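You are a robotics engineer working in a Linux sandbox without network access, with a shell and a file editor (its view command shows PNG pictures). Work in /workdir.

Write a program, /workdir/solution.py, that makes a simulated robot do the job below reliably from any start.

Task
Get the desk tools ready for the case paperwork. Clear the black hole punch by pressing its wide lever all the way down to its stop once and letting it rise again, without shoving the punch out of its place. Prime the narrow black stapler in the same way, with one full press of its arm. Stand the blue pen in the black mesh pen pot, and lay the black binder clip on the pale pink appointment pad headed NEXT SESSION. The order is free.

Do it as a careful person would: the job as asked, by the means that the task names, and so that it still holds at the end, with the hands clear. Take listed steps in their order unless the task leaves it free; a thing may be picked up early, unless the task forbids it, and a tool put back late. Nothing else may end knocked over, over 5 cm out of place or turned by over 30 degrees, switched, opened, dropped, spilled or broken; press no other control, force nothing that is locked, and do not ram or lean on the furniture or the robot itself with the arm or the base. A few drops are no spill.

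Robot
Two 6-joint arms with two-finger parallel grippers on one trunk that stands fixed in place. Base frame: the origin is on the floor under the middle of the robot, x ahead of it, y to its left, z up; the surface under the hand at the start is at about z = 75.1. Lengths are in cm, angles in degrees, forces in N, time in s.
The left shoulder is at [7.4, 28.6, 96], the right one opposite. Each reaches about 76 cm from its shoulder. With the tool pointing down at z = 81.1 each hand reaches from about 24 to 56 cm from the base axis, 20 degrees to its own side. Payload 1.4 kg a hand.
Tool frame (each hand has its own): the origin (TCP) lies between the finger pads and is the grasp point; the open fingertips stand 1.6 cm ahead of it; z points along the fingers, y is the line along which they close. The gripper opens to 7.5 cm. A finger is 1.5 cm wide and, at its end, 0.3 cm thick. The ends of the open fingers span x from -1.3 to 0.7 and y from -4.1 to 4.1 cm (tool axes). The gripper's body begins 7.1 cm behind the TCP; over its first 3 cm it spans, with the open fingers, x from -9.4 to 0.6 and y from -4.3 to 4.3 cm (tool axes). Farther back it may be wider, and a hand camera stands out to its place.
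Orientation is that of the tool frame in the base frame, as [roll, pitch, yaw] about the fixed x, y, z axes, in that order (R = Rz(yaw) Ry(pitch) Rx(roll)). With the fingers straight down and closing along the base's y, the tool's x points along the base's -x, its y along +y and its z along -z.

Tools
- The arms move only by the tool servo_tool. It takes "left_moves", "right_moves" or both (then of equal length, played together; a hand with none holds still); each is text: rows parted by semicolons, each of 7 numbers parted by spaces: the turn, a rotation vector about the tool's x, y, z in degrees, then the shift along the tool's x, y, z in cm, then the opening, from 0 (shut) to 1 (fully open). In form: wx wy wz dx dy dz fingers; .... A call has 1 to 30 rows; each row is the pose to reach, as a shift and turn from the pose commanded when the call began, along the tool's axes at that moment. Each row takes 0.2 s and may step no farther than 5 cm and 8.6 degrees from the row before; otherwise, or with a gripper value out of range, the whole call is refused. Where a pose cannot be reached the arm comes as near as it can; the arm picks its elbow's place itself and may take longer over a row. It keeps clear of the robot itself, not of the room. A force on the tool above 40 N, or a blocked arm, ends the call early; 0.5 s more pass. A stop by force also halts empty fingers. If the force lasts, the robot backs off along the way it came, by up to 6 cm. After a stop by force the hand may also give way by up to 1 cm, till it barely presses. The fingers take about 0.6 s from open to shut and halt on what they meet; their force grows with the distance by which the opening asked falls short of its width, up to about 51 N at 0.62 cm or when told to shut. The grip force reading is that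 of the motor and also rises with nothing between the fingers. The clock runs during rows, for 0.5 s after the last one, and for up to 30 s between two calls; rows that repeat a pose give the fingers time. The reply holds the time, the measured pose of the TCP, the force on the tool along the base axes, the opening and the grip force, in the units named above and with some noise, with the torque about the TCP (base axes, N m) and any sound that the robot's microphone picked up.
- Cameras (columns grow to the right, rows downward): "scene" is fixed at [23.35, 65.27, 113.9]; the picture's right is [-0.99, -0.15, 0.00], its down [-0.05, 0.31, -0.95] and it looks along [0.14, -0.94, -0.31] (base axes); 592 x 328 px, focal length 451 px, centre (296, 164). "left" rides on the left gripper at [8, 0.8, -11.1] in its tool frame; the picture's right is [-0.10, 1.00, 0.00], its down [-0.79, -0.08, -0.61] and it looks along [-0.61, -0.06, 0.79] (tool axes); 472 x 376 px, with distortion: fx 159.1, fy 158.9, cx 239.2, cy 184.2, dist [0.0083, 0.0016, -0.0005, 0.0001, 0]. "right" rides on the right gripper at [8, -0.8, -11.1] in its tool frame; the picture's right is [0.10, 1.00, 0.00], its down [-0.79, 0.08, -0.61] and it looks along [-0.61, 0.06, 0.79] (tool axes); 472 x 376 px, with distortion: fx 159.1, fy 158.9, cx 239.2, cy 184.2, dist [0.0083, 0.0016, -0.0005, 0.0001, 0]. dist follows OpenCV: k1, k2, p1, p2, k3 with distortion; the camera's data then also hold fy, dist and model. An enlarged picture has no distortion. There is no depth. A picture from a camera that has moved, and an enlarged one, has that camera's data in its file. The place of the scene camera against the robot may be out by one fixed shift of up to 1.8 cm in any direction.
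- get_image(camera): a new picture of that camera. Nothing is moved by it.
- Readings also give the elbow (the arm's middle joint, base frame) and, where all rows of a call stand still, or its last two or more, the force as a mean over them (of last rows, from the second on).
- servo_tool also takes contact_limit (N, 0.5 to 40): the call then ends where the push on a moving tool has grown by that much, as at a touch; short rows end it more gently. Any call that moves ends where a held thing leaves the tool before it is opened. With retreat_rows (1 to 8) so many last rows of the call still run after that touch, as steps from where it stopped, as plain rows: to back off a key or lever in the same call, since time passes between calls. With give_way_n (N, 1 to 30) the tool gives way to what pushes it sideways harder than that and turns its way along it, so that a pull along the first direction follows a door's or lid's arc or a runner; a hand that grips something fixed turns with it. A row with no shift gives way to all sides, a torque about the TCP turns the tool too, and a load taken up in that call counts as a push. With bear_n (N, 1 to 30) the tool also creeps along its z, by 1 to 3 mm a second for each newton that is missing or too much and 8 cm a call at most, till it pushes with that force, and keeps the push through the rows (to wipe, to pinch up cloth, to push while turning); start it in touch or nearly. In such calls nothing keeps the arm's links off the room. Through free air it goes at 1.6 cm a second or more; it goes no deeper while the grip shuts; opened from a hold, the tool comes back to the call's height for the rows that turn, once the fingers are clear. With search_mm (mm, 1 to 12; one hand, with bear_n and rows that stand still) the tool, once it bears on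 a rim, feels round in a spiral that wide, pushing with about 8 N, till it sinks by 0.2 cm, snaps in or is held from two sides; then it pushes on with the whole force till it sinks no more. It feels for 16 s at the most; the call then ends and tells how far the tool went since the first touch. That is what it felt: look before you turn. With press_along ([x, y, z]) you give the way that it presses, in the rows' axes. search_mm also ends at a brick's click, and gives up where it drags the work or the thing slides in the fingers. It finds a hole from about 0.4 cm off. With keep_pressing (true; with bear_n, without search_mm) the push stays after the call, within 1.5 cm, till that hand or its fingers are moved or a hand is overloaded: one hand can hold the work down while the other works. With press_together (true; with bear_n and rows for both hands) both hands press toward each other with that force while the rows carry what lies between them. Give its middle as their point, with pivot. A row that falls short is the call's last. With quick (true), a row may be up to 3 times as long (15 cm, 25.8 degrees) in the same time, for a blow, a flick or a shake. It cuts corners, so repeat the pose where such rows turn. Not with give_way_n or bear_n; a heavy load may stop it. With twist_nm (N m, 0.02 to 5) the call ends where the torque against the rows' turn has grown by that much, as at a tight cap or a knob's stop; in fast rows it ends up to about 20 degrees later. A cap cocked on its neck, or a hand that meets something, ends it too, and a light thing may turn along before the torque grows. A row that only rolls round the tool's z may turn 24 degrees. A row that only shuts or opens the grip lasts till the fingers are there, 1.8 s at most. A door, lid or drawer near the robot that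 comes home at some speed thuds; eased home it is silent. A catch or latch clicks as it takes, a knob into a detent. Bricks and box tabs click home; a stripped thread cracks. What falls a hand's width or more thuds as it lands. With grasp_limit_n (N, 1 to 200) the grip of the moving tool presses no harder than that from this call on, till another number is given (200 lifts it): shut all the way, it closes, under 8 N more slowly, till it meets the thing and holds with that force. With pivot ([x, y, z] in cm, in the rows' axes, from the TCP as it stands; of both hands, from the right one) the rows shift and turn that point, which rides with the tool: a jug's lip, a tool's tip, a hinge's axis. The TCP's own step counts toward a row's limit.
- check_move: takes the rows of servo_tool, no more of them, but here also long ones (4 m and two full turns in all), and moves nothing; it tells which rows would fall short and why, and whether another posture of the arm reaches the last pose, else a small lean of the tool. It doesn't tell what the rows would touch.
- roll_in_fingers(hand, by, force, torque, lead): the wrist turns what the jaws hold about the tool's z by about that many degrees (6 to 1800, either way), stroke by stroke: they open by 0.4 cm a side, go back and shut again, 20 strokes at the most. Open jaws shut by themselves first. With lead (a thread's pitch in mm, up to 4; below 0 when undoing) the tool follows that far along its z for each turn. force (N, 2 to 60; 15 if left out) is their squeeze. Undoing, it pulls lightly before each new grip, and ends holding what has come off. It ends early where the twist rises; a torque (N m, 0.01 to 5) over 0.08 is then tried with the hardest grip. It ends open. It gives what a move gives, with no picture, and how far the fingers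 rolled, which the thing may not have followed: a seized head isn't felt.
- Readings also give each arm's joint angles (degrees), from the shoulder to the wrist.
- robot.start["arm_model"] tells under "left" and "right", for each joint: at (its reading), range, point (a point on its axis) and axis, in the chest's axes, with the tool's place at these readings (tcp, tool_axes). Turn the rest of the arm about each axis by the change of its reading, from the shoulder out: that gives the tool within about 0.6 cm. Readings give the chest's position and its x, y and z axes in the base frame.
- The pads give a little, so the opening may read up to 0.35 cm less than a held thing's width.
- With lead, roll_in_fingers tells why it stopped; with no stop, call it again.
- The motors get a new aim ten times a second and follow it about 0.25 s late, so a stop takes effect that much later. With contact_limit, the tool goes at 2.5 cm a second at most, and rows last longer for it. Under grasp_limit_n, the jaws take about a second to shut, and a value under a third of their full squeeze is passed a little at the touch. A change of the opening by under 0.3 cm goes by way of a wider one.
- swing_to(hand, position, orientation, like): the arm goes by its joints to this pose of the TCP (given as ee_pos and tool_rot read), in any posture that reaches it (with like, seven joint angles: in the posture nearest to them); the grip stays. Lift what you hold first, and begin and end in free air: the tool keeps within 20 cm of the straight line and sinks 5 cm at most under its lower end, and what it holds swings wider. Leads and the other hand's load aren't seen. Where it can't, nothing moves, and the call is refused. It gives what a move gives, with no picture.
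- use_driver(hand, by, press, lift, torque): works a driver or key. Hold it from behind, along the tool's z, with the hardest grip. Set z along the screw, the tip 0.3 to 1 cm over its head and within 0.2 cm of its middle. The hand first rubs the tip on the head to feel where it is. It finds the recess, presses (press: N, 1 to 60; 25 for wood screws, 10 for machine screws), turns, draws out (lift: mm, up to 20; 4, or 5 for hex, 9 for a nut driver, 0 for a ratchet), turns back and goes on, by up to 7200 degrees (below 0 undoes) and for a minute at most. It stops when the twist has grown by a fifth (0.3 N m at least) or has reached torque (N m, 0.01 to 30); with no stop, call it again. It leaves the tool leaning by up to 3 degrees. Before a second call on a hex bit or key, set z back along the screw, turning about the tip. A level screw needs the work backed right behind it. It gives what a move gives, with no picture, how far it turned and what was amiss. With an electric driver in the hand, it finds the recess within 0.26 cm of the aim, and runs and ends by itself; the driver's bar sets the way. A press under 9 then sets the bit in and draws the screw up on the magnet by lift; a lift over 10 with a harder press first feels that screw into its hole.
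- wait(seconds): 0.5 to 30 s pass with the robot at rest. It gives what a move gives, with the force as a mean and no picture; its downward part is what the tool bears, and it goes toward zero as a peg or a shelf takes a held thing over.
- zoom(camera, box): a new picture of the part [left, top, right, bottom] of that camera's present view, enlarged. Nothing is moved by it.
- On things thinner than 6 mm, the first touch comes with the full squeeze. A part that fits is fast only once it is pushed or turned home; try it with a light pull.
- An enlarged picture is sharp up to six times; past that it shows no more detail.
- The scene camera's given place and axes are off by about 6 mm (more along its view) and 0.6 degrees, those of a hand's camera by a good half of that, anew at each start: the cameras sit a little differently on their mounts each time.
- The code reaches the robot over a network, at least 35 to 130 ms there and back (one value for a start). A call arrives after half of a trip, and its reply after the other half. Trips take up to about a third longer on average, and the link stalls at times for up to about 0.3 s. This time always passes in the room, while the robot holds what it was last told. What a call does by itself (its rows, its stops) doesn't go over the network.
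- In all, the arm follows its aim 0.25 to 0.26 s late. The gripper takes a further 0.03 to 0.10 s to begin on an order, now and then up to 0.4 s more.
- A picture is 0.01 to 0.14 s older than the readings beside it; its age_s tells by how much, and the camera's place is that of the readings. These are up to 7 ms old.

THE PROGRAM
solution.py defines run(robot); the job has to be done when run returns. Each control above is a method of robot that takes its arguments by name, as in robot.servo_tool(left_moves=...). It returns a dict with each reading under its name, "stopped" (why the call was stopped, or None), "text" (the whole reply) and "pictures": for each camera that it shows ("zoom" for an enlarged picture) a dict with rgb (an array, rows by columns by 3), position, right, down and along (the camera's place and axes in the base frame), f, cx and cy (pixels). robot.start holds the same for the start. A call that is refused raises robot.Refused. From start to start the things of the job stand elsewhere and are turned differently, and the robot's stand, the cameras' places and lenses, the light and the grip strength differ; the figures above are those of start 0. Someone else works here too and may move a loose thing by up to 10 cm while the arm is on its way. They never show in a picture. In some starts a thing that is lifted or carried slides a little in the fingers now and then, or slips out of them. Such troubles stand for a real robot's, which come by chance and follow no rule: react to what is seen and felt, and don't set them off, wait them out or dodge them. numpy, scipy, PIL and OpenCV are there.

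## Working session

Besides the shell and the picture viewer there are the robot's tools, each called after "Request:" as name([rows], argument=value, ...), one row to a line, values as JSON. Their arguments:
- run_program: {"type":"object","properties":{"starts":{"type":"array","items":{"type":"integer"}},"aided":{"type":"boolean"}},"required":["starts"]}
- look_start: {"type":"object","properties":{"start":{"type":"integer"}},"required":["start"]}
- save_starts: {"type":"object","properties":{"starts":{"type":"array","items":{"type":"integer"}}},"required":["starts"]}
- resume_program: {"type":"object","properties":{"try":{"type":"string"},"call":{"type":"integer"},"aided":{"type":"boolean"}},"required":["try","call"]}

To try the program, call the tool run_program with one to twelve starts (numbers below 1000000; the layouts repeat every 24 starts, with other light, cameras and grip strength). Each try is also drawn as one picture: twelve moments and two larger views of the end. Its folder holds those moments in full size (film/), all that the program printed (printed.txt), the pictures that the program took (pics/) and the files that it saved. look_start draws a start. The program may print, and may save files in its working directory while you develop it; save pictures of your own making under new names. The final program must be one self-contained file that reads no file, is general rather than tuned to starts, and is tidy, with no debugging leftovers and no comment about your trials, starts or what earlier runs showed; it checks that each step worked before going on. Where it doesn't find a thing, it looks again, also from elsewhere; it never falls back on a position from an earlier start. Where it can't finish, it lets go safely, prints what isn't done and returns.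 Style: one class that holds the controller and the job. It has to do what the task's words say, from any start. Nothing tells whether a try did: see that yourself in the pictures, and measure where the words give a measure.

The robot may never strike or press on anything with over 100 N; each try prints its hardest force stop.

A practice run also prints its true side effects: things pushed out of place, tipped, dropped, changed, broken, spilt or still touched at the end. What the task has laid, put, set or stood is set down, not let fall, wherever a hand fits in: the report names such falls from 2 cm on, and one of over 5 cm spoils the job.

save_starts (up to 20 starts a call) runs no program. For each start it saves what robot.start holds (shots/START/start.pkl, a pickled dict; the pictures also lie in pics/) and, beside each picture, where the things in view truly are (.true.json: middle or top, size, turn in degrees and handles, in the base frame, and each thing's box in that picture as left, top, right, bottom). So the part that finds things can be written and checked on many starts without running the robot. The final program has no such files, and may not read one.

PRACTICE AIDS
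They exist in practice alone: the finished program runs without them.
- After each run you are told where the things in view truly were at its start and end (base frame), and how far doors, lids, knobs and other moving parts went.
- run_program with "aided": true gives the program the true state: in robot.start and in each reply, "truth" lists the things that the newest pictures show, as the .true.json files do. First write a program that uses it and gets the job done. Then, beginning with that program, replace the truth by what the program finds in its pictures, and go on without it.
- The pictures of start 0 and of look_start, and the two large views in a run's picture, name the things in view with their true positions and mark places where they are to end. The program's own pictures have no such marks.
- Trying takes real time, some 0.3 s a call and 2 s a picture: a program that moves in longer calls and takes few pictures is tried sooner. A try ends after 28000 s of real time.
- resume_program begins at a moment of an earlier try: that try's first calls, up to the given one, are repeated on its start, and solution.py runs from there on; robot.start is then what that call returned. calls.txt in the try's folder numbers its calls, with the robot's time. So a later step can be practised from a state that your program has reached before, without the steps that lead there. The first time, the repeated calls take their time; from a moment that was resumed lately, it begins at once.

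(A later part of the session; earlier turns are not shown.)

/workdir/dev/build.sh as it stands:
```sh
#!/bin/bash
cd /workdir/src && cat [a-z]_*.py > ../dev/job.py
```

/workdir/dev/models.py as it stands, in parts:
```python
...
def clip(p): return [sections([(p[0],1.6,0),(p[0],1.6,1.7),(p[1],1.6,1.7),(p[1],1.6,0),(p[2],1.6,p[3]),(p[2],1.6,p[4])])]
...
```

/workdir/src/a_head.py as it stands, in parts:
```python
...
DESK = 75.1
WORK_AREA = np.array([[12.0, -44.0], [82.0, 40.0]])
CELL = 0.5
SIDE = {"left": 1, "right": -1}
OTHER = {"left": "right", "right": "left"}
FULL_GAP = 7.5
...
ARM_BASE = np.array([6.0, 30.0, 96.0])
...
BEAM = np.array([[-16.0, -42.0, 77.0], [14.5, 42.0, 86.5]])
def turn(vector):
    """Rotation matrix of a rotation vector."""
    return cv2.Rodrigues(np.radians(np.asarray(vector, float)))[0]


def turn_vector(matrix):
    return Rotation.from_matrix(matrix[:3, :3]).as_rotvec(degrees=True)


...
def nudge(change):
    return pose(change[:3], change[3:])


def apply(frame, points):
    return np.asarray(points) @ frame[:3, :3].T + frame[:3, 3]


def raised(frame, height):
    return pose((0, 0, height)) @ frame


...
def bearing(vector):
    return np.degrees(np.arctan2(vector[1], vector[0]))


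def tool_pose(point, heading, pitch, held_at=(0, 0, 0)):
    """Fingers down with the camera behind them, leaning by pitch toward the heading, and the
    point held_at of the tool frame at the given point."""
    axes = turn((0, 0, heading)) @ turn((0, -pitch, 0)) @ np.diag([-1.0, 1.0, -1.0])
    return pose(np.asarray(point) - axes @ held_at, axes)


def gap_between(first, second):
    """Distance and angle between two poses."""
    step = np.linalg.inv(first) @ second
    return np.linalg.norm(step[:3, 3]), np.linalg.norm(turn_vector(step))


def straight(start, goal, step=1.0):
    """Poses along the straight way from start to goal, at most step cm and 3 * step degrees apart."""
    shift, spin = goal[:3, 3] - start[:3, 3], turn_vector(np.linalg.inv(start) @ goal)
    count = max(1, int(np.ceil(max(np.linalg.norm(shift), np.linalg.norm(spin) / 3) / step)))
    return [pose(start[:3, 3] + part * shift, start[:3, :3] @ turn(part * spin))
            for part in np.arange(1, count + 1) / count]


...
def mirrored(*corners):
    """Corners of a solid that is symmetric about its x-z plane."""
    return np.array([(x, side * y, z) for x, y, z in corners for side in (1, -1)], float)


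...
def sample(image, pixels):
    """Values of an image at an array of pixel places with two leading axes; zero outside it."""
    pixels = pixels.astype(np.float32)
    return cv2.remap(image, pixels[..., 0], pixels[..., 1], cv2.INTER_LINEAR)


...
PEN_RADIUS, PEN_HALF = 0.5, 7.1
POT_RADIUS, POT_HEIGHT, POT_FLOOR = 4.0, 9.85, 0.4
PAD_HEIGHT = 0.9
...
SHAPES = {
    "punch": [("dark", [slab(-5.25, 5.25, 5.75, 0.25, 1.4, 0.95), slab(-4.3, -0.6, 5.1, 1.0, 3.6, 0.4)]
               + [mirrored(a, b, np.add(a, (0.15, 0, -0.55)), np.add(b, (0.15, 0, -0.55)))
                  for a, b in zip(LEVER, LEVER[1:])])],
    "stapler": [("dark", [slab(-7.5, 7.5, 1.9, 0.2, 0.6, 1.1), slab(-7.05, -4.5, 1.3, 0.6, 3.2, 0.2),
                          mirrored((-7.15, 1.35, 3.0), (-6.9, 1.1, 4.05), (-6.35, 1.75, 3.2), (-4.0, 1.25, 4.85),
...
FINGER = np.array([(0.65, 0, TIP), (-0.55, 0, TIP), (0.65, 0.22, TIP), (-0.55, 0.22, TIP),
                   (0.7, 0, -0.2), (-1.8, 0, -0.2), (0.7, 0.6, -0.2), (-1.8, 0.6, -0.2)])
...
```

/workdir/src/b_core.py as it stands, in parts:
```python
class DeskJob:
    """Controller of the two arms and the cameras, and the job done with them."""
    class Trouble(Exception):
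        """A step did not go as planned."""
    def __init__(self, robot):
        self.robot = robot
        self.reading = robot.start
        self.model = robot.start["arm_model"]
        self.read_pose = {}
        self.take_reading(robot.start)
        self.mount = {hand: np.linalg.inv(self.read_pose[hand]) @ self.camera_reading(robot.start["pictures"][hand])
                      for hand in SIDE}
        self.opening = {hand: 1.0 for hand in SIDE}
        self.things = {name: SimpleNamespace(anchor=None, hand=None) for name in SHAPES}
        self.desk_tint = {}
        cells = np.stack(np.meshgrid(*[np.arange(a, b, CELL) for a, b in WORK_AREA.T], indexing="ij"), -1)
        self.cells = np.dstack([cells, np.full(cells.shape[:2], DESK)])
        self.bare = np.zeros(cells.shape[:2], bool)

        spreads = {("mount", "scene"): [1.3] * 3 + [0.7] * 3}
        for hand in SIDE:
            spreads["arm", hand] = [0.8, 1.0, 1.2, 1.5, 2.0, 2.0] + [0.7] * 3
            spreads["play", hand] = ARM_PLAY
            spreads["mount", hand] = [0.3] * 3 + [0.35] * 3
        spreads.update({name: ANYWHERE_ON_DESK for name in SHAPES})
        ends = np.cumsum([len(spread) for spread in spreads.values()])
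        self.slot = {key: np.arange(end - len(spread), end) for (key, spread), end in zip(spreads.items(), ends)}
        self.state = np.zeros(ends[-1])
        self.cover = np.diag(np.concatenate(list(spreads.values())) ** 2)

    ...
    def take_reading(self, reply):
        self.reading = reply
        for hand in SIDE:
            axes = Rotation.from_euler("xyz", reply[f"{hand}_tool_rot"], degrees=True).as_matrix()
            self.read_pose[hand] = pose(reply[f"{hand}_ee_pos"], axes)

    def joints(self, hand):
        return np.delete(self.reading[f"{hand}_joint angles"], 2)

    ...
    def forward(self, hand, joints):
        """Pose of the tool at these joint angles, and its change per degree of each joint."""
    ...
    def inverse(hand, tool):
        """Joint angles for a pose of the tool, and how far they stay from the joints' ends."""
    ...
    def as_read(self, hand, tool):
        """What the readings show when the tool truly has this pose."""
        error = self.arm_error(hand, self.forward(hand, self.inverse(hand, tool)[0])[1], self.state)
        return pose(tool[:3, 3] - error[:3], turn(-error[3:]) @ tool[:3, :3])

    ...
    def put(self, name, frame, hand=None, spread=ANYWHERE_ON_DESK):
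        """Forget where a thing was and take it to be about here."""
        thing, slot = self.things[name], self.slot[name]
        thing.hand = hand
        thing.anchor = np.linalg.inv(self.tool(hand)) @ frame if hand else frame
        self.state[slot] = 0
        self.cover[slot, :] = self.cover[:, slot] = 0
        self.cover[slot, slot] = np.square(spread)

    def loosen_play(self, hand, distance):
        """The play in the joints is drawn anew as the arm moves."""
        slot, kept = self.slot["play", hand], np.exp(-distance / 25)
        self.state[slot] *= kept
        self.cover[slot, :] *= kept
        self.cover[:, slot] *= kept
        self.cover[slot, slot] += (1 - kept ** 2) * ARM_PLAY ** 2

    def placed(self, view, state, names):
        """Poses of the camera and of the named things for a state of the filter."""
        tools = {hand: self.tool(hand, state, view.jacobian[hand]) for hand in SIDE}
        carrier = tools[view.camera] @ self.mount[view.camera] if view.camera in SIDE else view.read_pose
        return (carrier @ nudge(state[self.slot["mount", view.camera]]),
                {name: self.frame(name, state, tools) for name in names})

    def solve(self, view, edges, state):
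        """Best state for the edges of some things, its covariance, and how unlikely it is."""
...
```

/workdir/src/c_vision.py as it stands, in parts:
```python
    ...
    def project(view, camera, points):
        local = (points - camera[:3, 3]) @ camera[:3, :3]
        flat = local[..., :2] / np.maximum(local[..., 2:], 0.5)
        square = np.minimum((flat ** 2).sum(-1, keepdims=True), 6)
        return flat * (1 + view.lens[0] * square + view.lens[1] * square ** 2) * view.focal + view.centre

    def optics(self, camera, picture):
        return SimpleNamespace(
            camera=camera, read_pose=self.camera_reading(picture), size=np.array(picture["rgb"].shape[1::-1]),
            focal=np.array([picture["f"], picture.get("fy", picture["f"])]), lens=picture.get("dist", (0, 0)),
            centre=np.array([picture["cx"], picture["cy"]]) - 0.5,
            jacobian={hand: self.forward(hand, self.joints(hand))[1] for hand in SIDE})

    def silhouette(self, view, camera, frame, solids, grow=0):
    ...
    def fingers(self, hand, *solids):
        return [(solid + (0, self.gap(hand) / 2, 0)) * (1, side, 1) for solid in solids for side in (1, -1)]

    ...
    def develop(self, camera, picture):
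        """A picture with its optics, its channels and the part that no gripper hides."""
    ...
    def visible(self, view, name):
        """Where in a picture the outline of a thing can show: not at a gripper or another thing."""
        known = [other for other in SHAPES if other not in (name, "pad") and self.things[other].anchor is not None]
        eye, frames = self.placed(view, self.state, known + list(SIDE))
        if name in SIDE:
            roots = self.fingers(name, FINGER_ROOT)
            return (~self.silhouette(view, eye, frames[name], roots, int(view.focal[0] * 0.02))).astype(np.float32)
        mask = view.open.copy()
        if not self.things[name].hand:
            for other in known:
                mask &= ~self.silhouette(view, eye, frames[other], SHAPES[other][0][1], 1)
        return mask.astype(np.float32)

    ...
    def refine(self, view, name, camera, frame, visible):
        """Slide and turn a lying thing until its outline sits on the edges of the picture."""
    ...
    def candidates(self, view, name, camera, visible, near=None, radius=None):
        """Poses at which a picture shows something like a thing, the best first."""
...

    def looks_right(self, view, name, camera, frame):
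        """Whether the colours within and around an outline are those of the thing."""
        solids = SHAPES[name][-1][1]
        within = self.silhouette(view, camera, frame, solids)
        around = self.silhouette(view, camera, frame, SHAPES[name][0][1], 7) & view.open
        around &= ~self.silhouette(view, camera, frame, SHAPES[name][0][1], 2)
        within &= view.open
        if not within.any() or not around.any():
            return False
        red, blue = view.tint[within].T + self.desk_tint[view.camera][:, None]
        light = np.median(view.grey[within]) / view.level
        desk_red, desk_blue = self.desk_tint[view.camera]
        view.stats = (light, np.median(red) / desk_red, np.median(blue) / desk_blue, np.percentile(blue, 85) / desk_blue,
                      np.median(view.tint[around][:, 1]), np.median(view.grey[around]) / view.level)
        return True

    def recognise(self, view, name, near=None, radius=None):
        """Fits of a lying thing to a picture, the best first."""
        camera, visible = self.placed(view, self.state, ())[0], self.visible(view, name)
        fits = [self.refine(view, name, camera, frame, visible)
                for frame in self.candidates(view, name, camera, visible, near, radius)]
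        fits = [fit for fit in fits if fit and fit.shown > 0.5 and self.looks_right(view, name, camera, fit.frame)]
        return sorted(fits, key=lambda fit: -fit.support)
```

```bash
cd /workdir/src && python3 - <<'E'
s=open('c_vision.py').read()
a=s.index('    def looks_right');
s=s[:a]+'''    def looks_right(self, view, name, camera, frame):
        """Whether the colours within and around an outline are those of the thing."""
        within = self.silhouette(view, camera, frame, SHAPES[name][-1][1]) & view.open
        band = max(4, int(view.focal[0] / np.linalg.norm(frame[:3, 3] - camera[:3, 3])))
        around = self.silhouette(view, camera, frame, SHAPES[name][0][1], 2 + band) & view.open
        around &= ~self.silhouette(view, camera, frame, SHAPES[name][0][1], 2)
        if not within.any() or not around.any():
            return False
        red, blue = (view.tint[within] / self.desk_tint[view.camera] + 1).T
        light = np.median(view.grey[within]) / max(np.percentile(view.grey[around], 60), 1)
        if name == "pad":
            return light > 0.8 and 1.1 < np.median(blue) < 1.48 and 0.9 < np.median(red) < 1.08
        if name == "pen":
            return np.median(blue) > 1.2 and np.percentile(view.tint[around][:, 1], 40) < 0.1
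        return light < 0.75 and np.median(blue) > 0.97 and np.percentile(blue, 85) < 1.5

    def recognise(self, view, name, near=None, radius=None):
        """Convincing fits of a lying thing to a picture, the best first."""
        camera, visible = self.placed(view, self.state, ())[0], self.visible(view, name)
        fits = [self.refine(view, name, camera, frame, visible)
                for frame in self.candidates(view, name, camera, visible, near, radius)]
        fits = [fit for fit in fits if fit and fit.shown > 0.65 and fit.support > LEAST_SUPPORT[name]
                and self.looks_right(view, name, camera, fit.frame)]
        return sorted(fits, key=lambda fit: -fit.support * np.sqrt(fit.shown))

    def follow(self, view, name, radius):
        """Edges of a known thing at its place or, if it is gone from there, within a radius of it."""
        camera, frames = self.placed(view, self.state, [name])
        frame = frames[name]
        fit = self.refine(view, name, camera, frame, self.visible(view, name))
        if (fit and fit.shown > 0.4 and fit.support > LEAST_SUPPORT[name] + 0.05
                and self.solve(view, {name: fit}, self.state)[2] < SURPRISE):
            return fit
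        for fit in self.recognise(view, name, frame, radius)[:1]:
            if self.solve(view, {name: fit}, self.state)[2] > SURPRISE:
                if radius < MOVED_RADIUS:
                    return None
                self.put(name, fit.frame)
            return fit
        return None

    def absorb(self, view, edges):
        """Update the filter with the edges found in a picture; returns the names that fit."""
        state = self.state
        for reach in (0.5, 0.3):
            if edges:
                state = self.solve(view, edges, state)[0]
                camera, frames = self.placed(view, state, edges)
                edges = {name: self.edges(view, name, camera, frames[name], self.visible(view, name), reach)
                         for name in edges}
                edges = {name: edge for name, edge in edges.items() if edge}
        edges = {name: edge for name, edge in edges.items() if edge.support > 0.5}
        if edges:
            self.state, self.cover, _ = self.solve(view, edges, state)
        return set(edges)

    def snap(self, camera, points=None):
        """A new picture, enlarged around the given points if there are any."""
        if points is None:
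            return self.develop(camera, self.robot.get_image(camera=camera)["pictures"][camera])
        whole = self.optics(camera, self.robot.start["pictures"][camera])
        pixels = self.project(whole, self.placed(whole, self.state, ())[0], points)
        low, high = np.clip([pixels.min(0), pixels.max(0)], 0, whole.size)
        half = whole.size / 2 * np.clip(((high - low) / whole.size).max(), 0.25, 1)
        middle = np.clip((low + high) / 2, half, whole.size - half)
        box = [int(edge) for edge in (*(middle - half), *(middle + half))]
        return self.develop(camera, self.robot.zoom(camera=camera, box=box)["pictures"]["zoom"])

    def bounds(self, name, margin):
        """Corners of a box around a thing."""
        low, high = EXTENT[name] + [[-margin, -margin, 0], [margin, margin, 0]]
        return apply(self.frame(name), list(product(*zip(low, high))))

    def on_desk(self):
        return [name for name, thing in self.things.items() if thing.anchor is not None and thing.lying]

    def look(self, camera, wanted=(), points=None):
        """Take a picture and learn from it. The wanted things are searched for if they are not
        where they were. Returns the names of the things seen."""
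        view = self.snap(camera, points)
        edges = {}
        for name in SHAPES:
            fit = None
            if name in self.on_desk():
                fit = self.follow(view, name, MOVED_RADIUS if name in wanted else 4)
            elif name in wanted and self.things[name].anchor is None:
                fit = next(iter(self.recognise(view, name)), None)
                if fit:
                    self.put(name, fit.frame)
            if fit:
                edges[name] = fit
        seen = self.absorb(view, edges)
        if points is None and camera in SIDE and len(seen) > 1:
            self.map_bare_desk(view)
        return seen

    def look_closely(self, camera, name):
        """Measure a thing anew in an enlarged picture; tells whether it is still about there."""
        self.put(name, self.frame(name), spread=(0.6, 0.6, 0, 0, 0, 6))
        return name in self.look(camera, [name], self.bounds(name, 3))

    def look_at_fingers(self, hand):
        """Find how the camera sits on its hand from where it sees the fingertips."""
        tips = np.concatenate(self.fingers(hand, FINGER))
        view = self.snap(hand, apply(self.tool(hand), np.vstack([tips + (2, 1.5, 0), tips - (1, 1.5, 0)])))
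        camera, frames = self.placed(view, self.state, [hand])
        edge = self.edges(view, hand, camera, frames[hand], self.visible(view, hand), 0.9)
        return bool(edge and self.absorb(view, {hand: edge}))

    def map_bare_desk(self, view):
        """Note where a picture shows bare wood, and where something else."""
        camera = self.placed(view, self.state, ())[0]
        spots = self.project(view, camera, self.cells)
        rays = self.cells - camera[:3, 3]
        seen = (sample(self.visible(view, None), spots) > 0.99) & (rays @ camera[:3, 2] > 5)
        weight = seen * (rays[..., 2] / np.linalg.norm(rays, axis=2)) ** 4
        self.bare += weight * np.where(sample(view.wood, spots) > 0, 1, -0.5)
'''
open('c_vision.py','w').write(s)
s=open('b_core.py').read()
s=s.replace("SimpleNamespace(anchor=None, hand=None)","SimpleNamespace(anchor=None, hand=None, lying=True)")
s=s.replace("self.bare = np.zeros(cells.shape[:2], bool)","self.bare = np.zeros(cells.shape[:2])")
s=s.replace("        thing.hand = hand\n","        thing.hand, thing.lying = hand, hand is None and frame[2, 2] > 0.999\n")
open('b_core.py','w').write(s)
s=open('c_vision.py').read()
s=s.replace("        if not self.things[name].hand:\n            for other in known:","        if not (name and self.things[name].hand):\n            for other in known:")
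open('c_vision.py','w').write(s)
s=open('a_head.py').read()
s+='''LEAST_SUPPORT = {"punch": 0.7, "stapler": 0.7, "pot": 0.6, "pad": 0.65, "pen": 0.65, "clip": 0.8}
SURPRISE = 30.0
MOVED_RADIUS = 13.0

# Boxes around the things, and spheres (x, y, z, radius) around a finger and the rest of the hand.
EXTENT = {"punch": [(-5.25, -5.75, 0), (5.25, 5.75, 7.4)], "stapler": [(-7.5, -1.9, 0), (7.5, 1.9, 5.9)],
          "pot": [(-POT_RADIUS, -POT_RADIUS, 0), (POT_RADIUS, POT_RADIUS, POT_HEIGHT)],
          "pad": [(-6.35, -4.5, 0), (6.35, 4.5, PAD_HEIGHT)], "pen": [(-PEN_HALF, -0.6, 0), (PEN_HALF, 0.6, 1.0)],
          "clip": [(-1.1, -1.6, 0), (4.2, 1.6, 1.7)]}
EXTENT = {name: np.array(box, float) for name, box in EXTENT.items()}
FINGER_SPHERES = np.array([(0.4, 0.15, 1.35, 0.25), (-0.35, 0.15, 1.35, 0.25), (0.2, 0.3, -0.2, 0.5),
                           (-1.4, 0.3, -0.2, 0.5), (-0.5, 0.7, -2.4, 1.2), (-3.1, 0.6, -2.6, 1.1),
                           (-0.6, 1.1, -5.0, 1.5), (-5.6, 0.8, -4.8, 1.4)])
HAND_SPHERES = np.array([(-8.6, 2.2, -6.2, 2.0), (-8.6, -2.2, -6.2, 2.0), (-1.4, 3.0, -8.0, 2.4),
                         (-1.4, -3.0, -8.0, 2.4), (-7.2, 3.0, -8.0, 2.6), (-7.2, -3.0, -8.0, 2.6),
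                         (-4.3, 0, -12.0, 4.2), (-4.3, 0, -17.0, 5.0), (-4.3, 0, -23.0, 6.0),
                         (3.0, 0, -12.0, 1.8), (8.3, 0, -11.7, 2.8)])
UNKNOWN_HEIGHT = 5.0
'''
open('a_head.py','w').write(s)
E
cat > d_motion.py <<'E'

    # ---------------------------------------------------------------- motion

    def spheres(self, hand, tool, gap=None):
        """Centres and radii of the spheres around a hand: first its fingers, then the rest."""
        finger = FINGER_SPHERES + (0, (self.gap(hand) if gap is None else gap) / 2, 0, 0)
        spheres = np.vstack([finger, finger * (1, -1, 1, 1), HAND_SPHERES])
        return apply(tool, spheres[:, :3]), spheres[:, 3]

    def surroundings(self, hand, ignore=()):
        """What a hand has to keep clear of: the things, the other arm and all that is not bare desk."""
        names = [name for name, thing in self.things.items() if thing.anchor is not None and not thing.hand]
        other = OTHER[hand]
        centres, radii = self.spheres(other, self.tool(other))
        forearm = np.linspace(centres[-3], self.reading[f"{other}_elbow"], 6)
        cluttered = (self.free_desk(names) < 0.1).astype(np.uint8)
        cluttered = cv2.dilate(cv2.morphologyEx(cluttered, cv2.MORPH_OPEN, np.ones((5, 5))), np.ones((9, 9)))
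        return SimpleNamespace(
            boxes={name: np.linalg.inv(self.frame(name)) for name in names if name not in ignore},
            centres=np.vstack([centres, forearm]), radii=np.r_[radii, [5] * 6] + 2, heights=UNKNOWN_HEIGHT * cluttered)

    def free_desk(self, without):
        """For each cell, the distance to the edge of the bare desk, were the named things not there."""
        bare = self.bare > 0
        for name in without:
            bare |= self.box_distance(name, apply(np.linalg.inv(self.frame(name)), self.cells + (0, 0, 0.5))) < 2.5
        bare = cv2.morphologyEx(bare.astype(np.uint8), cv2.MORPH_CLOSE, np.ones((3, 3)))
        return CELL * cv2.distanceTransform(np.pad(bare, 1), cv2.DIST_L2, 5)[1:-1, 1:-1]

    @staticmethod
    def at_cells(grid, points):
        index = np.clip(np.round((points[:, :2] - WORK_AREA[0]) / CELL).astype(int), 0, np.array(grid.shape) - 1)
        return grid[index[:, 0], index[:, 1]]

    @staticmethod
    def box_distance(name, points):
        low, high = BEAM if name == "beam" else EXTENT[name]
        outside = np.maximum(np.maximum(low - points, points - high), 0)
        if name == "pot":
            outside[..., 0], outside[..., 1] = np.maximum(np.hypot(points[..., 0], points[..., 1]) - POT_RADIUS, 0), 0
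        return np.linalg.norm(outside, axis=-1)

    def clearance(self, hand, tool, around, gap=None, load=None):
        """Least distance from a hand at this pose, and from the points of its load, to anything else.
        The fingers and the load may come down to the desk."""
        centres, radii = self.spheres(hand, tool, gap)
        body = slice(-len(HAND_SPHERES), None)
        least = (centres[body, 2] - radii[body] - DESK - self.at_cells(around.heights, centres[body])).min()
        if load is not None:
            centres, radii = np.vstack([centres, apply(tool, load)]), np.r_[radii, np.full(len(load), 0.6)]
        distances = [self.box_distance(name, apply(into, centres)) for name, into in around.boxes.items()]
        distances.append(self.box_distance("beam", centres) - 0.7)
        distances.append((np.linalg.norm(centres[:, None] - around.centres, axis=2) - around.radii).min(1))
        return min(least, (np.min(distances, axis=0) - radii).min())

    def load(self, hand):
        """Points along what a hand holds, in the frame of its tool."""
        for name, thing in self.things.items():
            if thing.hand == hand:
                return apply(np.linalg.inv(self.tool(hand)) @ self.frame(name), SPINE[name])
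        return None

    def within_reach(self, hand, tool, margin=3.0):
        return self.inverse(hand, tool)[1] > margin

    def play(self, hand, path, pace=1.0, opening=None, **options):
        """Take the tool through true poses that lie closely together, pace of them to a row."""
        if opening is not None:
            self.opening[hand] = opening / FULL_GAP
        path = [self.tool(hand)] + list(path)
        last = len(path) - 1
        count = int(np.ceil(last / pace)) + (2 if last > pace else 0)
        speeds = np.minimum(np.minimum(np.arange(count), np.arange(count)[::-1]) + 1, 2.5)
        rows = []
        for mark in last * np.cumsum(speeds) / speeds.sum():
            index = min(int(mark), last - 1)
            step = np.linalg.inv(path[index]) @ path[index + 1]
            rows.append(self.as_read(hand, path[index] @ nudge((mark - index) * np.r_[step[:3, 3], turn_vector(step)])))
        rows.append(rows[-1])
        origin = self.read_pose[hand]
        for first in range(0, len(rows), 30):
            steps = [np.linalg.inv(origin) @ row for row in rows[first:first + 30]]
            self.servo(hand, [np.r_[turn_vector(step), step[:3, 3]] for step in steps], **options)
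            if self.reading["stopped"]:
                break
            origin = origin @ steps[-1]

    def servo(self, hand, rows, **options):
        """One call of the arm's controller; rows are turns and shifts from the pose last commanded."""
        text = "; ".join(" ".join(f"{value:.3f}" for value in (*row, self.opening[hand])) for row in rows)
        before = self.read_pose[hand]
        self.take_reading(self.robot.servo_tool(**{f"{hand}_moves": text}, **options))
        shift, angle = gap_between(before, self.read_pose[hand])
        self.loosen_play(hand, shift + angle / 3)

    def glide(self, hand, goal, pace=1.0, opening=None):
        """Straight move through free air."""
        self.play(hand, straight(self.tool(hand), goal), pace, opening)
        self.check_not_stopped()

    def check_not_stopped(self):
        if self.reading["stopped"]:
            raise self.Trouble(f"a move was stopped: {self.reading['stopped']}")

    def settle(self, hand, goal, tolerance=0.15):
        """Move straight to a pose and take out the sag and the lag of the soft joints."""
        for _ in range(4):
            self.glide(hand, goal)
            shift, angle = gap_between(self.tool(hand), goal)
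            if shift < tolerance and angle < 1.5:
                break

    def set_opening(self, hand, opening, **options):
        self.opening[hand] = opening / FULL_GAP
        self.servo(hand, np.zeros((3, 6)), **options)

    def swing(self, hand, start, goal):
        """Poses along the way on which all joints turn evenly."""
        first, last = self.inverse(hand, start)[0], self.inverse(hand, goal)[0]
        shift, angle = gap_between(start, goal)
        parts = np.linspace(0, 1, int(max(abs(last - first).max() / 2.2, 1.15 * shift, angle / 2.4)) + 2)
        poses = [self.forward(hand, first + part * (last - first))[0] for part in parts]
        slips = [np.linalg.inv(near) @ true for near, true in ((poses[0], start), (poses[-1], goal))]
        slips = [np.r_[slip[:3, 3], turn_vector(slip)] for slip in slips]
        return [tool @ nudge(slips[0] + part * (slips[1] - slips[0])) for tool, part in zip(poses[1:], parts[1:])]

    def route(self, hand, goal):
        """A clear way to a pose: up as far as needed, across, and down."""
        start, around, load = self.tool(hand), self.surroundings(hand), self.load(hand)
        gap = max(self.gap(hand), self.opening[hand] * FULL_GAP)
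        near = np.linalg.norm(start[:2, 3] - goal[:2, 3]) < 8
        floor = DESK + (3.0 if load is not None or near else POT_HEIGHT + 2.5)

        def lowest(tool):
            centres, radii = self.spheres(hand, tool, gap)
            return min((centres[:, 2] - radii).min(), np.inf if load is None else apply(tool, load)[:, 2].min())

        def lifted(tool, level):
            for height in np.arange(max(level - lowest(tool), 0), 0, -1):
                if self.within_reach(hand, raised(tool, height), 1):
                    return raised(tool, height)
            return tool

        def clear(path):
            return all(self.clearance(hand, tool, around, gap, load) > needed and lowest(tool) > DESK + 1.5
                       for tool in path[::2])

        needed = min(2.0, self.clearance(hand, goal, around, gap, load) - 0.3)
        middle = tool_pose((36, 14 * SIDE[hand], DESK + 25), -25 * SIDE[hand], 15)
        for stops, level in product(([], [middle]), floor + np.arange(0, 17, 2)):
            corners = [lifted(start, level), *stops, lifted(goal, level)]
            across = [tool for a, b in zip(corners, corners[1:]) for tool in self.swing(hand, a, b)]
            if clear(across):
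                return straight(start, corners[0]) + across + straight(corners[-1], goal)
        raise self.Trouble(f"no clear way for the {hand} arm")

    def travel(self, hand, goal, opening=None):
        if opening is not None:
            self.opening[hand] = opening / FULL_GAP
        self.play(hand, self.route(hand, goal), 2.2)
        self.check_not_stopped()

    def park(self, hand):
        goal = tool_pose((27, 41 * SIDE[hand], DESK + 24), 10 * SIDE[hand], 5)
        if gap_between(self.tool(hand), goal)[0] > 3:
            self.travel(hand, goal)

    def viewpoint(self, hand, target, swerve, slant, distance):
        """Pose from which a hand's camera sees a target, slant degrees off the vertical and swerve
        degrees off the arm's direction; None if the hand cannot go there."""
        heading = bearing(target - ARM_BASE * (1, SIDE[hand], 1)) + swerve
        sight = self.mount[hand][:3, 3] + distance * turn((0, -VIEW_ANGLE, 0))[:, 2]
        tool = tool_pose(target, heading, slant - VIEW_ANGLE, sight)
        if self.within_reach(hand, tool) and self.clearance(hand, tool, self.surroundings(hand), FULL_GAP) > 2.5:
            return tool
        return None
E
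cat >> a_head.py <<'E'
SPINE = {"pen": np.linspace((-PEN_HALF, 0, PEN_RADIUS), (PEN_HALF, 0, PEN_RADIUS), 9),
         "clip": mirrored((-0.5, 1.0, 0.6), (0.5, 1.0, 0.6), (3.7, 0.3, 0.9))}
VIEW_ANGLE = 17.0
E
../dev/build.sh; cd ../dev; cat > t5.py <<'E'
from job import *
import pickle
s=pickle.load(open('/workdir/shots/0/start.pkl','rb'))
J=DeskJob(SimpleNamespace(start=s))
np.set_printoptions(precision=1,suppress=True)
for h in SIDE:
    print(J.joints(h),J.inverse(h,J.read_pose[h]))
    for q in ([10,20,80,50,70,30],[-20,40,60,20,120,-80]): print(J.inverse(h,J.forward(h,q)[0]))
for h,t in[('left',(45,10)),('left',(55,5)),('left',(35,0)),('right',(40,-12)),('right',(55,-15))]:
  for sl in (15,25,35,45):
    print(h,t,sl,[(sw,d) for sw in(-60,-30,0,30,60) for d in (35,40,45) if J.within_reach(h,tool_pose((*t,DESK),bearing(np.array([*t,0])-ARM_BASE*(1,SIDE[h],1))+sw,sl-17,J.mount[h][:3,3]+d*turn((0,-17,0))[:,2]))])
E
python3 t5.py
```

```text
[44.3 17.3 83.3 79.  90.3 44.1] (array([44.5, 17.2, 83.5, 79. , 90.3, 44.3]), np.float64(8.981027455325432))
(array([10. , 19.7, 80.4, 49.9, 70. , 30. ]), np.float64(38.11765448196982))
(array([-20.1,  39.7,  60.4,  19.8, 119.9, -80.1]), np.float64(37.94702501109225))
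[ 5.5 14.3 87.4 78.2 89.6  5.5] (array([ 5.5, 14. , 87.6, 78.2, 89.6,  5.5]), np.float64(9.804150800185766))
(array([10.1, 19.7, 80.4, 49.9, 70. , 30. ]), np.float64(38.11178840909352))
(array([-20.1,  39.7,  60.4,  19.8, 119.9, -80. ]), np.float64(37.95071341917996))
left (45, 10) 15 []
left (45, 10) 25 [(-60, 35), (-30, 35), (-30, 40), (0, 35), (0, 40), (30, 35), (60, 35)]
left (45, 10) 35 [(-60, 35), (-60, 40), (-30, 35), (-30, 40), (-30, 45), (0, 35), (0, 40), (0, 45), (30, 35), (30, 40), (30, 45), (60, 35), (60, 40)]
left (45, 10) 45 [(-60, 35), (-60, 40), (-30, 35), (-30, 40), (-30, 45), (0, 35), (0, 40), (0, 45), (30, 35), (30, 40), (30, 45), (60, 35), (60, 40)]
left (55, 5) 15 []
left (55, 5) 25 []
left (55, 5) 35 [(-30, 35), (-30, 40), (0, 35), (0, 40), (0, 45), (30, 35), (30, 40)]
left (55, 5) 45 [(-60, 35), (-30, 35), (-30, 40), (-30, 45), (0, 35), (0, 40), (0, 45), (30, 35), (30, 40), (30, 45)]
left (35, 0) 15 []
left (35, 0) 25 [(-60, 35), (-30, 35), (-30, 40), (0, 35), (0, 40), (30, 35), (30, 40), (60, 35)]
left (35, 0) 35 [(-60, 35), (-60, 40), (-30, 35), (-30, 40), (-30, 45), (0, 35), (0, 40), (0, 45), (30, 35), (30, 40), (30, 45), (60, 35), (60, 40)]
left (35, 0) 45 [(-60, 35), (-60, 40), (-30, 35), (-30, 40), (-30, 45), (0, 35), (0, 40), (0, 45), (30, 35), (30, 40), (30, 45), (60, 35), (60, 40)]
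right (40, -12) 15 [(-60, 35), (60, 35)]
right (40, -12) 25 [(-60, 35), (-30, 35), (-30, 40), (0, 35), (0, 40), (30, 35), (30, 40), (60, 35), (60, 40)]
right (40, -12) 35 [(-60, 35), (-60, 40), (-30, 35), (-30, 40), (-30, 45), (0, 35), (0, 40), (0, 45), (30, 35), (30, 40), (30, 45), (60, 35), (60, 40)]
right (40, -12) 45 [(-60, 35), (-60, 40), (-30, 35), (-30, 40), (-30, 45), (0, 35), (0, 40), (0, 45), (30, 35), (30, 40), (30, 45), (60, 35), (60, 40)]
right (55, -15) 15 []
right (55, -15) 25 []
right (55, -15) 35 [(-30, 35), (-30, 40), (-30, 45), (0, 35), (0, 40), (0, 45), (30, 35), (30, 40), (30, 45), (60, 35)]
right (55, -15) 45 [(-60, 35), (-30, 35), (-30, 40), (-30, 45), (0, 35), (0, 40), (0, 45), (30, 35), (30, 40), (30, 45), (60, 35), (60, 40)]
```

```bash
cd /workdir; ls; ls src dev; cat dev/build.sh; wc -l src/*; cat src/a_head.py
```

```text
dev
pics
runs
shots
solution.py
src
start0
view
dev:
__pycache__
build.sh
calib.pkl
calib.py
errfit.py
job.py
kin.py
models.py
mont.py
rows0.pkl
rows12.pkl
summ.py
t1.py
t2.py
t3.py
t4.py
t5.py
vis.py

src:
a_head.py
b_core.py
c_vision.py
d_motion.py
#!/bin/bash
cd /workdir/src && cat [a-z]_*.py > ../dev/job.py
  176 src/a_head.py
  166 src/b_core.py
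  318 src/c_vision.py
  176 src/d_motion.py
  836 total
"""Press the hole punch and the stapler, lay the binder clip on the pad, stand the pen in its pot.

Things are found by fitting the outlines of simple solids to the pictures. Every fit feeds one
Kalman filter, which holds the places of the things together with the errors of the arms and the
cameras, so the hands are steered by where they truly are. Lengths are in cm, angles in degrees,
and a pose is a 4 x 4 matrix.
"""
from itertools import product
from types import SimpleNamespace

import cv2
import numpy as np
from scipy.spatial.transform import Rotation

DESK = 75.1
WORK_AREA = np.array([[12.0, -44.0], [82.0, 40.0]])
CELL = 0.5
SIDE = {"left": 1, "right": -1}
OTHER = {"left": "right", "right": "left"}
FULL_GAP = 7.5
TIP = 1.6

# The links of an arm, for its inverse kinematics, and the ranges of its six joints.
ARM_BASE = np.array([6.0, 30.0, 96.0])
SHOULDER_OUT, UPPER_ARM, FOREARM, ELBOW_BEND, WRIST_LINK = 2.0, 26.4, 25.23, 13.77, 7.4
WRIST_IN_TOOL = np.array([-4.3, 0.0, -16.67])
JOINT_RANGE = np.array([[-148, -88, ELBOW_BEND + 8, -88, 2, -118], [173, 118, 175, 88, 178, 118]])
BEAM = np.array([[-16.0, -42.0, 77.0], [14.5, 42.0, 86.5]])


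def turn(vector):
    """Rotation matrix of a rotation vector."""
    return cv2.Rodrigues(np.radians(np.asarray(vector, float)))[0]


def turn_vector(matrix):
    return Rotation.from_matrix(matrix[:3, :3]).as_rotvec(degrees=True)


def pose(position=(0, 0, 0), rotation=(0, 0, 0)):
    """Pose from a position and a rotation matrix or vector."""
    result = np.eye(4)
    result[:3, :3] = rotation if np.ndim(rotation) == 2 else turn(rotation)
    result[:3, 3] = position
    return result


def nudge(change):
    return pose(change[:3], change[3:])


def apply(frame, points):
    return np.asarray(points) @ frame[:3, :3].T + frame[:3, 3]


def raised(frame, height):
    return pose((0, 0, height)) @ frame


def lying(x, y, yaw, level=DESK):
    return pose((x, y, level), (0, 0, yaw))


def bearing(vector):
    return np.degrees(np.arctan2(vector[1], vector[0]))


def tool_pose(point, heading, pitch, held_at=(0, 0, 0)):
    """Fingers down with the camera behind them, leaning by pitch toward the heading, and the
    point held_at of the tool frame at the given point."""
    axes = turn((0, 0, heading)) @ turn((0, -pitch, 0)) @ np.diag([-1.0, 1.0, -1.0])
    return pose(np.asarray(point) - axes @ held_at, axes)


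def gap_between(first, second):
    """Distance and angle between two poses."""
    step = np.linalg.inv(first) @ second
    return np.linalg.norm(step[:3, 3]), np.linalg.norm(turn_vector(step))


def straight(start, goal, step=1.0):
    """Poses along the straight way from start to goal, at most step cm and 3 * step degrees apart."""
    shift, spin = goal[:3, 3] - start[:3, 3], turn_vector(np.linalg.inv(start) @ goal)
    count = max(1, int(np.ceil(max(np.linalg.norm(shift), np.linalg.norm(spin) / 3) / step)))
    return [pose(start[:3, 3] + part * shift, start[:3, :3] @ turn(part * spin))
            for part in np.arange(1, count + 1) / count]


def slab(back, front, half_width, bottom, top, radius=0.0):
    """Corners of a box with rounded upright edges."""
    angles = np.radians([0, 45, 90] if radius else [0])
    return np.array([(x + way * radius * np.cos(a), side * (half_width - radius + radius * np.sin(a)), z)
                     for x, way in ((back + radius, -1), (front - radius, 1))
                     for side, a, z in product((1, -1), angles, (bottom, top))])


def mirrored(*corners):
    """Corners of a solid that is symmetric about its x-z plane."""
    return np.array([(x, side * y, z) for x, y, z in corners for side in (1, -1)], float)


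def drum(radius, bottom, top):
    angles = np.linspace(0, 2 * np.pi, 28, endpoint=False)
    return np.array([(radius * np.cos(a), radius * np.sin(a), z) for a in angles for z in (bottom, top)])


def rod(*sections):
    """Corners of a lying round rod from its (x, radius) sections."""
    angles = np.linspace(0, 2 * np.pi, 12, endpoint=False)
    return np.array([(x, r * np.cos(a), PEN_RADIUS + r * np.sin(a)) for x, r in sections for a in angles])


def sample(image, pixels):
    """Values of an image at an array of pixel places with two leading axes; zero outside it."""
    pixels = pixels.astype(np.float32)
    return cv2.remap(image, pixels[..., 0], pixels[..., 1], cv2.INTER_LINEAR)


# Each thing stands on z = 0 of its own frame, with x toward its front. It is drawn in layers of
# convex solids: (channel, solids), where the channel tells how the layer differs from the desk.
PEN_RADIUS, PEN_HALF = 0.5, 7.1
POT_RADIUS, POT_HEIGHT, POT_FLOOR = 4.0, 9.85, 0.4
PAD_HEIGHT = 0.9
LEVER = [(-3.35, 5.15, 3.65), (-0.75, 5.1, 5.9), (2.75, 5.1, 7.05), (4.75, 4.85, 7.4)]
SHAPES = {
    "punch": [("dark", [slab(-5.25, 5.25, 5.75, 0.25, 1.4, 0.95), slab(-4.3, -0.6, 5.1, 1.0, 3.6, 0.4)]
               + [mirrored(a, b, np.add(a, (0.15, 0, -0.55)), np.add(b, (0.15, 0, -0.55)))
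                  for a, b in zip(LEVER, LEVER[1:])])],
    "stapler": [("dark", [slab(-7.5, 7.5, 1.9, 0.2, 0.6, 1.1), slab(-7.05, -4.5, 1.3, 0.6, 3.2, 0.2),
                          mirrored((-7.15, 1.35, 3.0), (-6.9, 1.1, 4.05), (-6.35, 1.75, 3.2), (-4.0, 1.25, 4.85),
                                   (0, 1.35, 5.55), (0, 1.9, 4.35), (4.0, 1.3, 5.85), (6.0, 1.7, 4.95),
                                   (6.7, 0.8, 5.4), (6.75, 0.7, 4.35), (6.6, 0.95, 3.15), (-4.5, 1.1, 2.4))])],
    "pot": [("dark", [drum(POT_RADIUS, 0, POT_HEIGHT)]), ("dark", [drum(POT_RADIUS, 0, 0.8)])],
    "pad": [("pale", [slab(-6.35, 6.35, 4.5, 0.3, PAD_HEIGHT)])],
    "pen": [("dark", [rod((-6.9, 0.3), (-6.2, 0.5), (5.4, 0.5), (6.8, 0.15))]),
            ("blue", [rod((-6.2, 0.5), (2.2, 0.5))])],
    "clip": [("dark", [mirrored((-0.95, 1.6, 0), (-0.95, 1.6, 1.7), (0.1, 1.6, 1.7), (0.1, 1.6, 0),
                                (1.05, 1.6, 0.35), (1.05, 1.6, 1.0))])],
}
FINGER = np.array([(0.65, 0, TIP), (-0.55, 0, TIP), (0.65, 0.22, TIP), (-0.55, 0.22, TIP),
                   (0.7, 0, -0.2), (-1.8, 0, -0.2), (0.7, 0.6, -0.2), (-1.8, 0.6, -0.2)])
FINGER_ROOT = np.array([(0.7, 0, -0.2), (-1.8, 0, -0.2), (0.7, 0.6, -0.2), (0.7, 0, -7.1), (0.7, 2.4, -7.1),
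                        (0.7, 2.4, -5.0), (-9.4, 0, -5.5), (-9.4, 1.8, -5.5)])
GRIPPER_BODY = [slab(-9.4, 0.2, 4.6, -10.5, -6.8), slab(-7.0, -2.0, 3.5, -18.0, -10.0)]

# For the search: the grid's step, the headings to try, and a point that lies inside the thing.
SEARCH = {"punch": (1.0, np.arange(0, 360, 12), (0, 0, 1.5)),
          "stapler": (0.8, np.arange(0, 360, 9), (-2, 0, 4)),
          "pot": (0.8, np.zeros(1), (0, 0, 0.4)),
          "pad": (1.0, np.arange(0, 180, 10), (0, 0, PAD_HEIGHT)),
          "pen": (0.5, np.arange(0, 360, 6), (-1, 0, PEN_RADIUS)),
          "clip": (0.5, np.arange(0, 360, 20), (0, 0, 0.8))}
EDGE_CONTRAST = {"dark": 0.14, "pale": 0.07, "blue": 0.14}
ANYWHERE_ON_DESK = np.array([5.0, 5.0, 0.0, 0.0, 0.0, 30.0])
ARM_PLAY = np.array([0.2, 0.2, 0.2, 0.45, 0.45, 0.45])
LEAST_SUPPORT = {"punch": 0.7, "stapler": 0.7, "pot": 0.6, "pad": 0.65, "pen": 0.65, "clip": 0.8}
SURPRISE = 30.0
MOVED_RADIUS = 13.0

# Boxes around the things, and spheres (x, y, z, radius) around a finger and the rest of the hand.
EXTENT = {"punch": [(-5.25, -5.75, 0), (5.25, 5.75, 7.4)], "stapler": [(-7.5, -1.9, 0), (7.5, 1.9, 5.9)],
          "pot": [(-POT_RADIUS, -POT_RADIUS, 0), (POT_RADIUS, POT_RADIUS, POT_HEIGHT)],
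          "pad": [(-6.35, -4.5, 0), (6.35, 4.5, PAD_HEIGHT)], "pen": [(-PEN_HALF, -0.6, 0), (PEN_HALF, 0.6, 1.0)],
          "clip": [(-1.1, -1.6, 0), (4.2, 1.6, 1.7)]}
EXTENT = {name: np.array(box, float) for name, box in EXTENT.items()}
FINGER_SPHERES = np.array([(0.4, 0.15, 1.35, 0.25), (-0.35, 0.15, 1.35, 0.25), (0.2, 0.3, -0.2, 0.5),
                           (-1.4, 0.3, -0.2, 0.5), (-0.5, 0.7, -2.4, 1.2), (-3.1, 0.6, -2.6, 1.1),
                           (-0.6, 1.1, -5.0, 1.5), (-5.6, 0.8, -4.8, 1.4)])
HAND_SPHERES = np.array([(-8.6, 2.2, -6.2, 2.0), (-8.6, -2.2, -6.2, 2.0), (-1.4, 3.0, -8.0, 2.4),
                         (-1.4, -3.0, -8.0, 2.4), (-7.2, 3.0, -8.0, 2.6), (-7.2, -3.0, -8.0, 2.6),
                         (-4.3, 0, -12.0, 4.2), (-4.3, 0, -17.0, 5.0), (-4.3, 0, -23.0, 6.0),
                         (3.0, 0, -12.0, 1.8), (8.3, 0, -11.7, 2.8)])
UNKNOWN_HEIGHT = 5.0
SPINE = {"pen": np.linspace((-PEN_HALF, 0, PEN_RADIUS), (PEN_HALF, 0, PEN_RADIUS), 9),
         "clip": mirrored((-0.5, 1.0, 0.6), (0.5, 1.0, 0.6), (3.7, 0.3, 0.9))}
VIEW_ANGLE = 17.0
```

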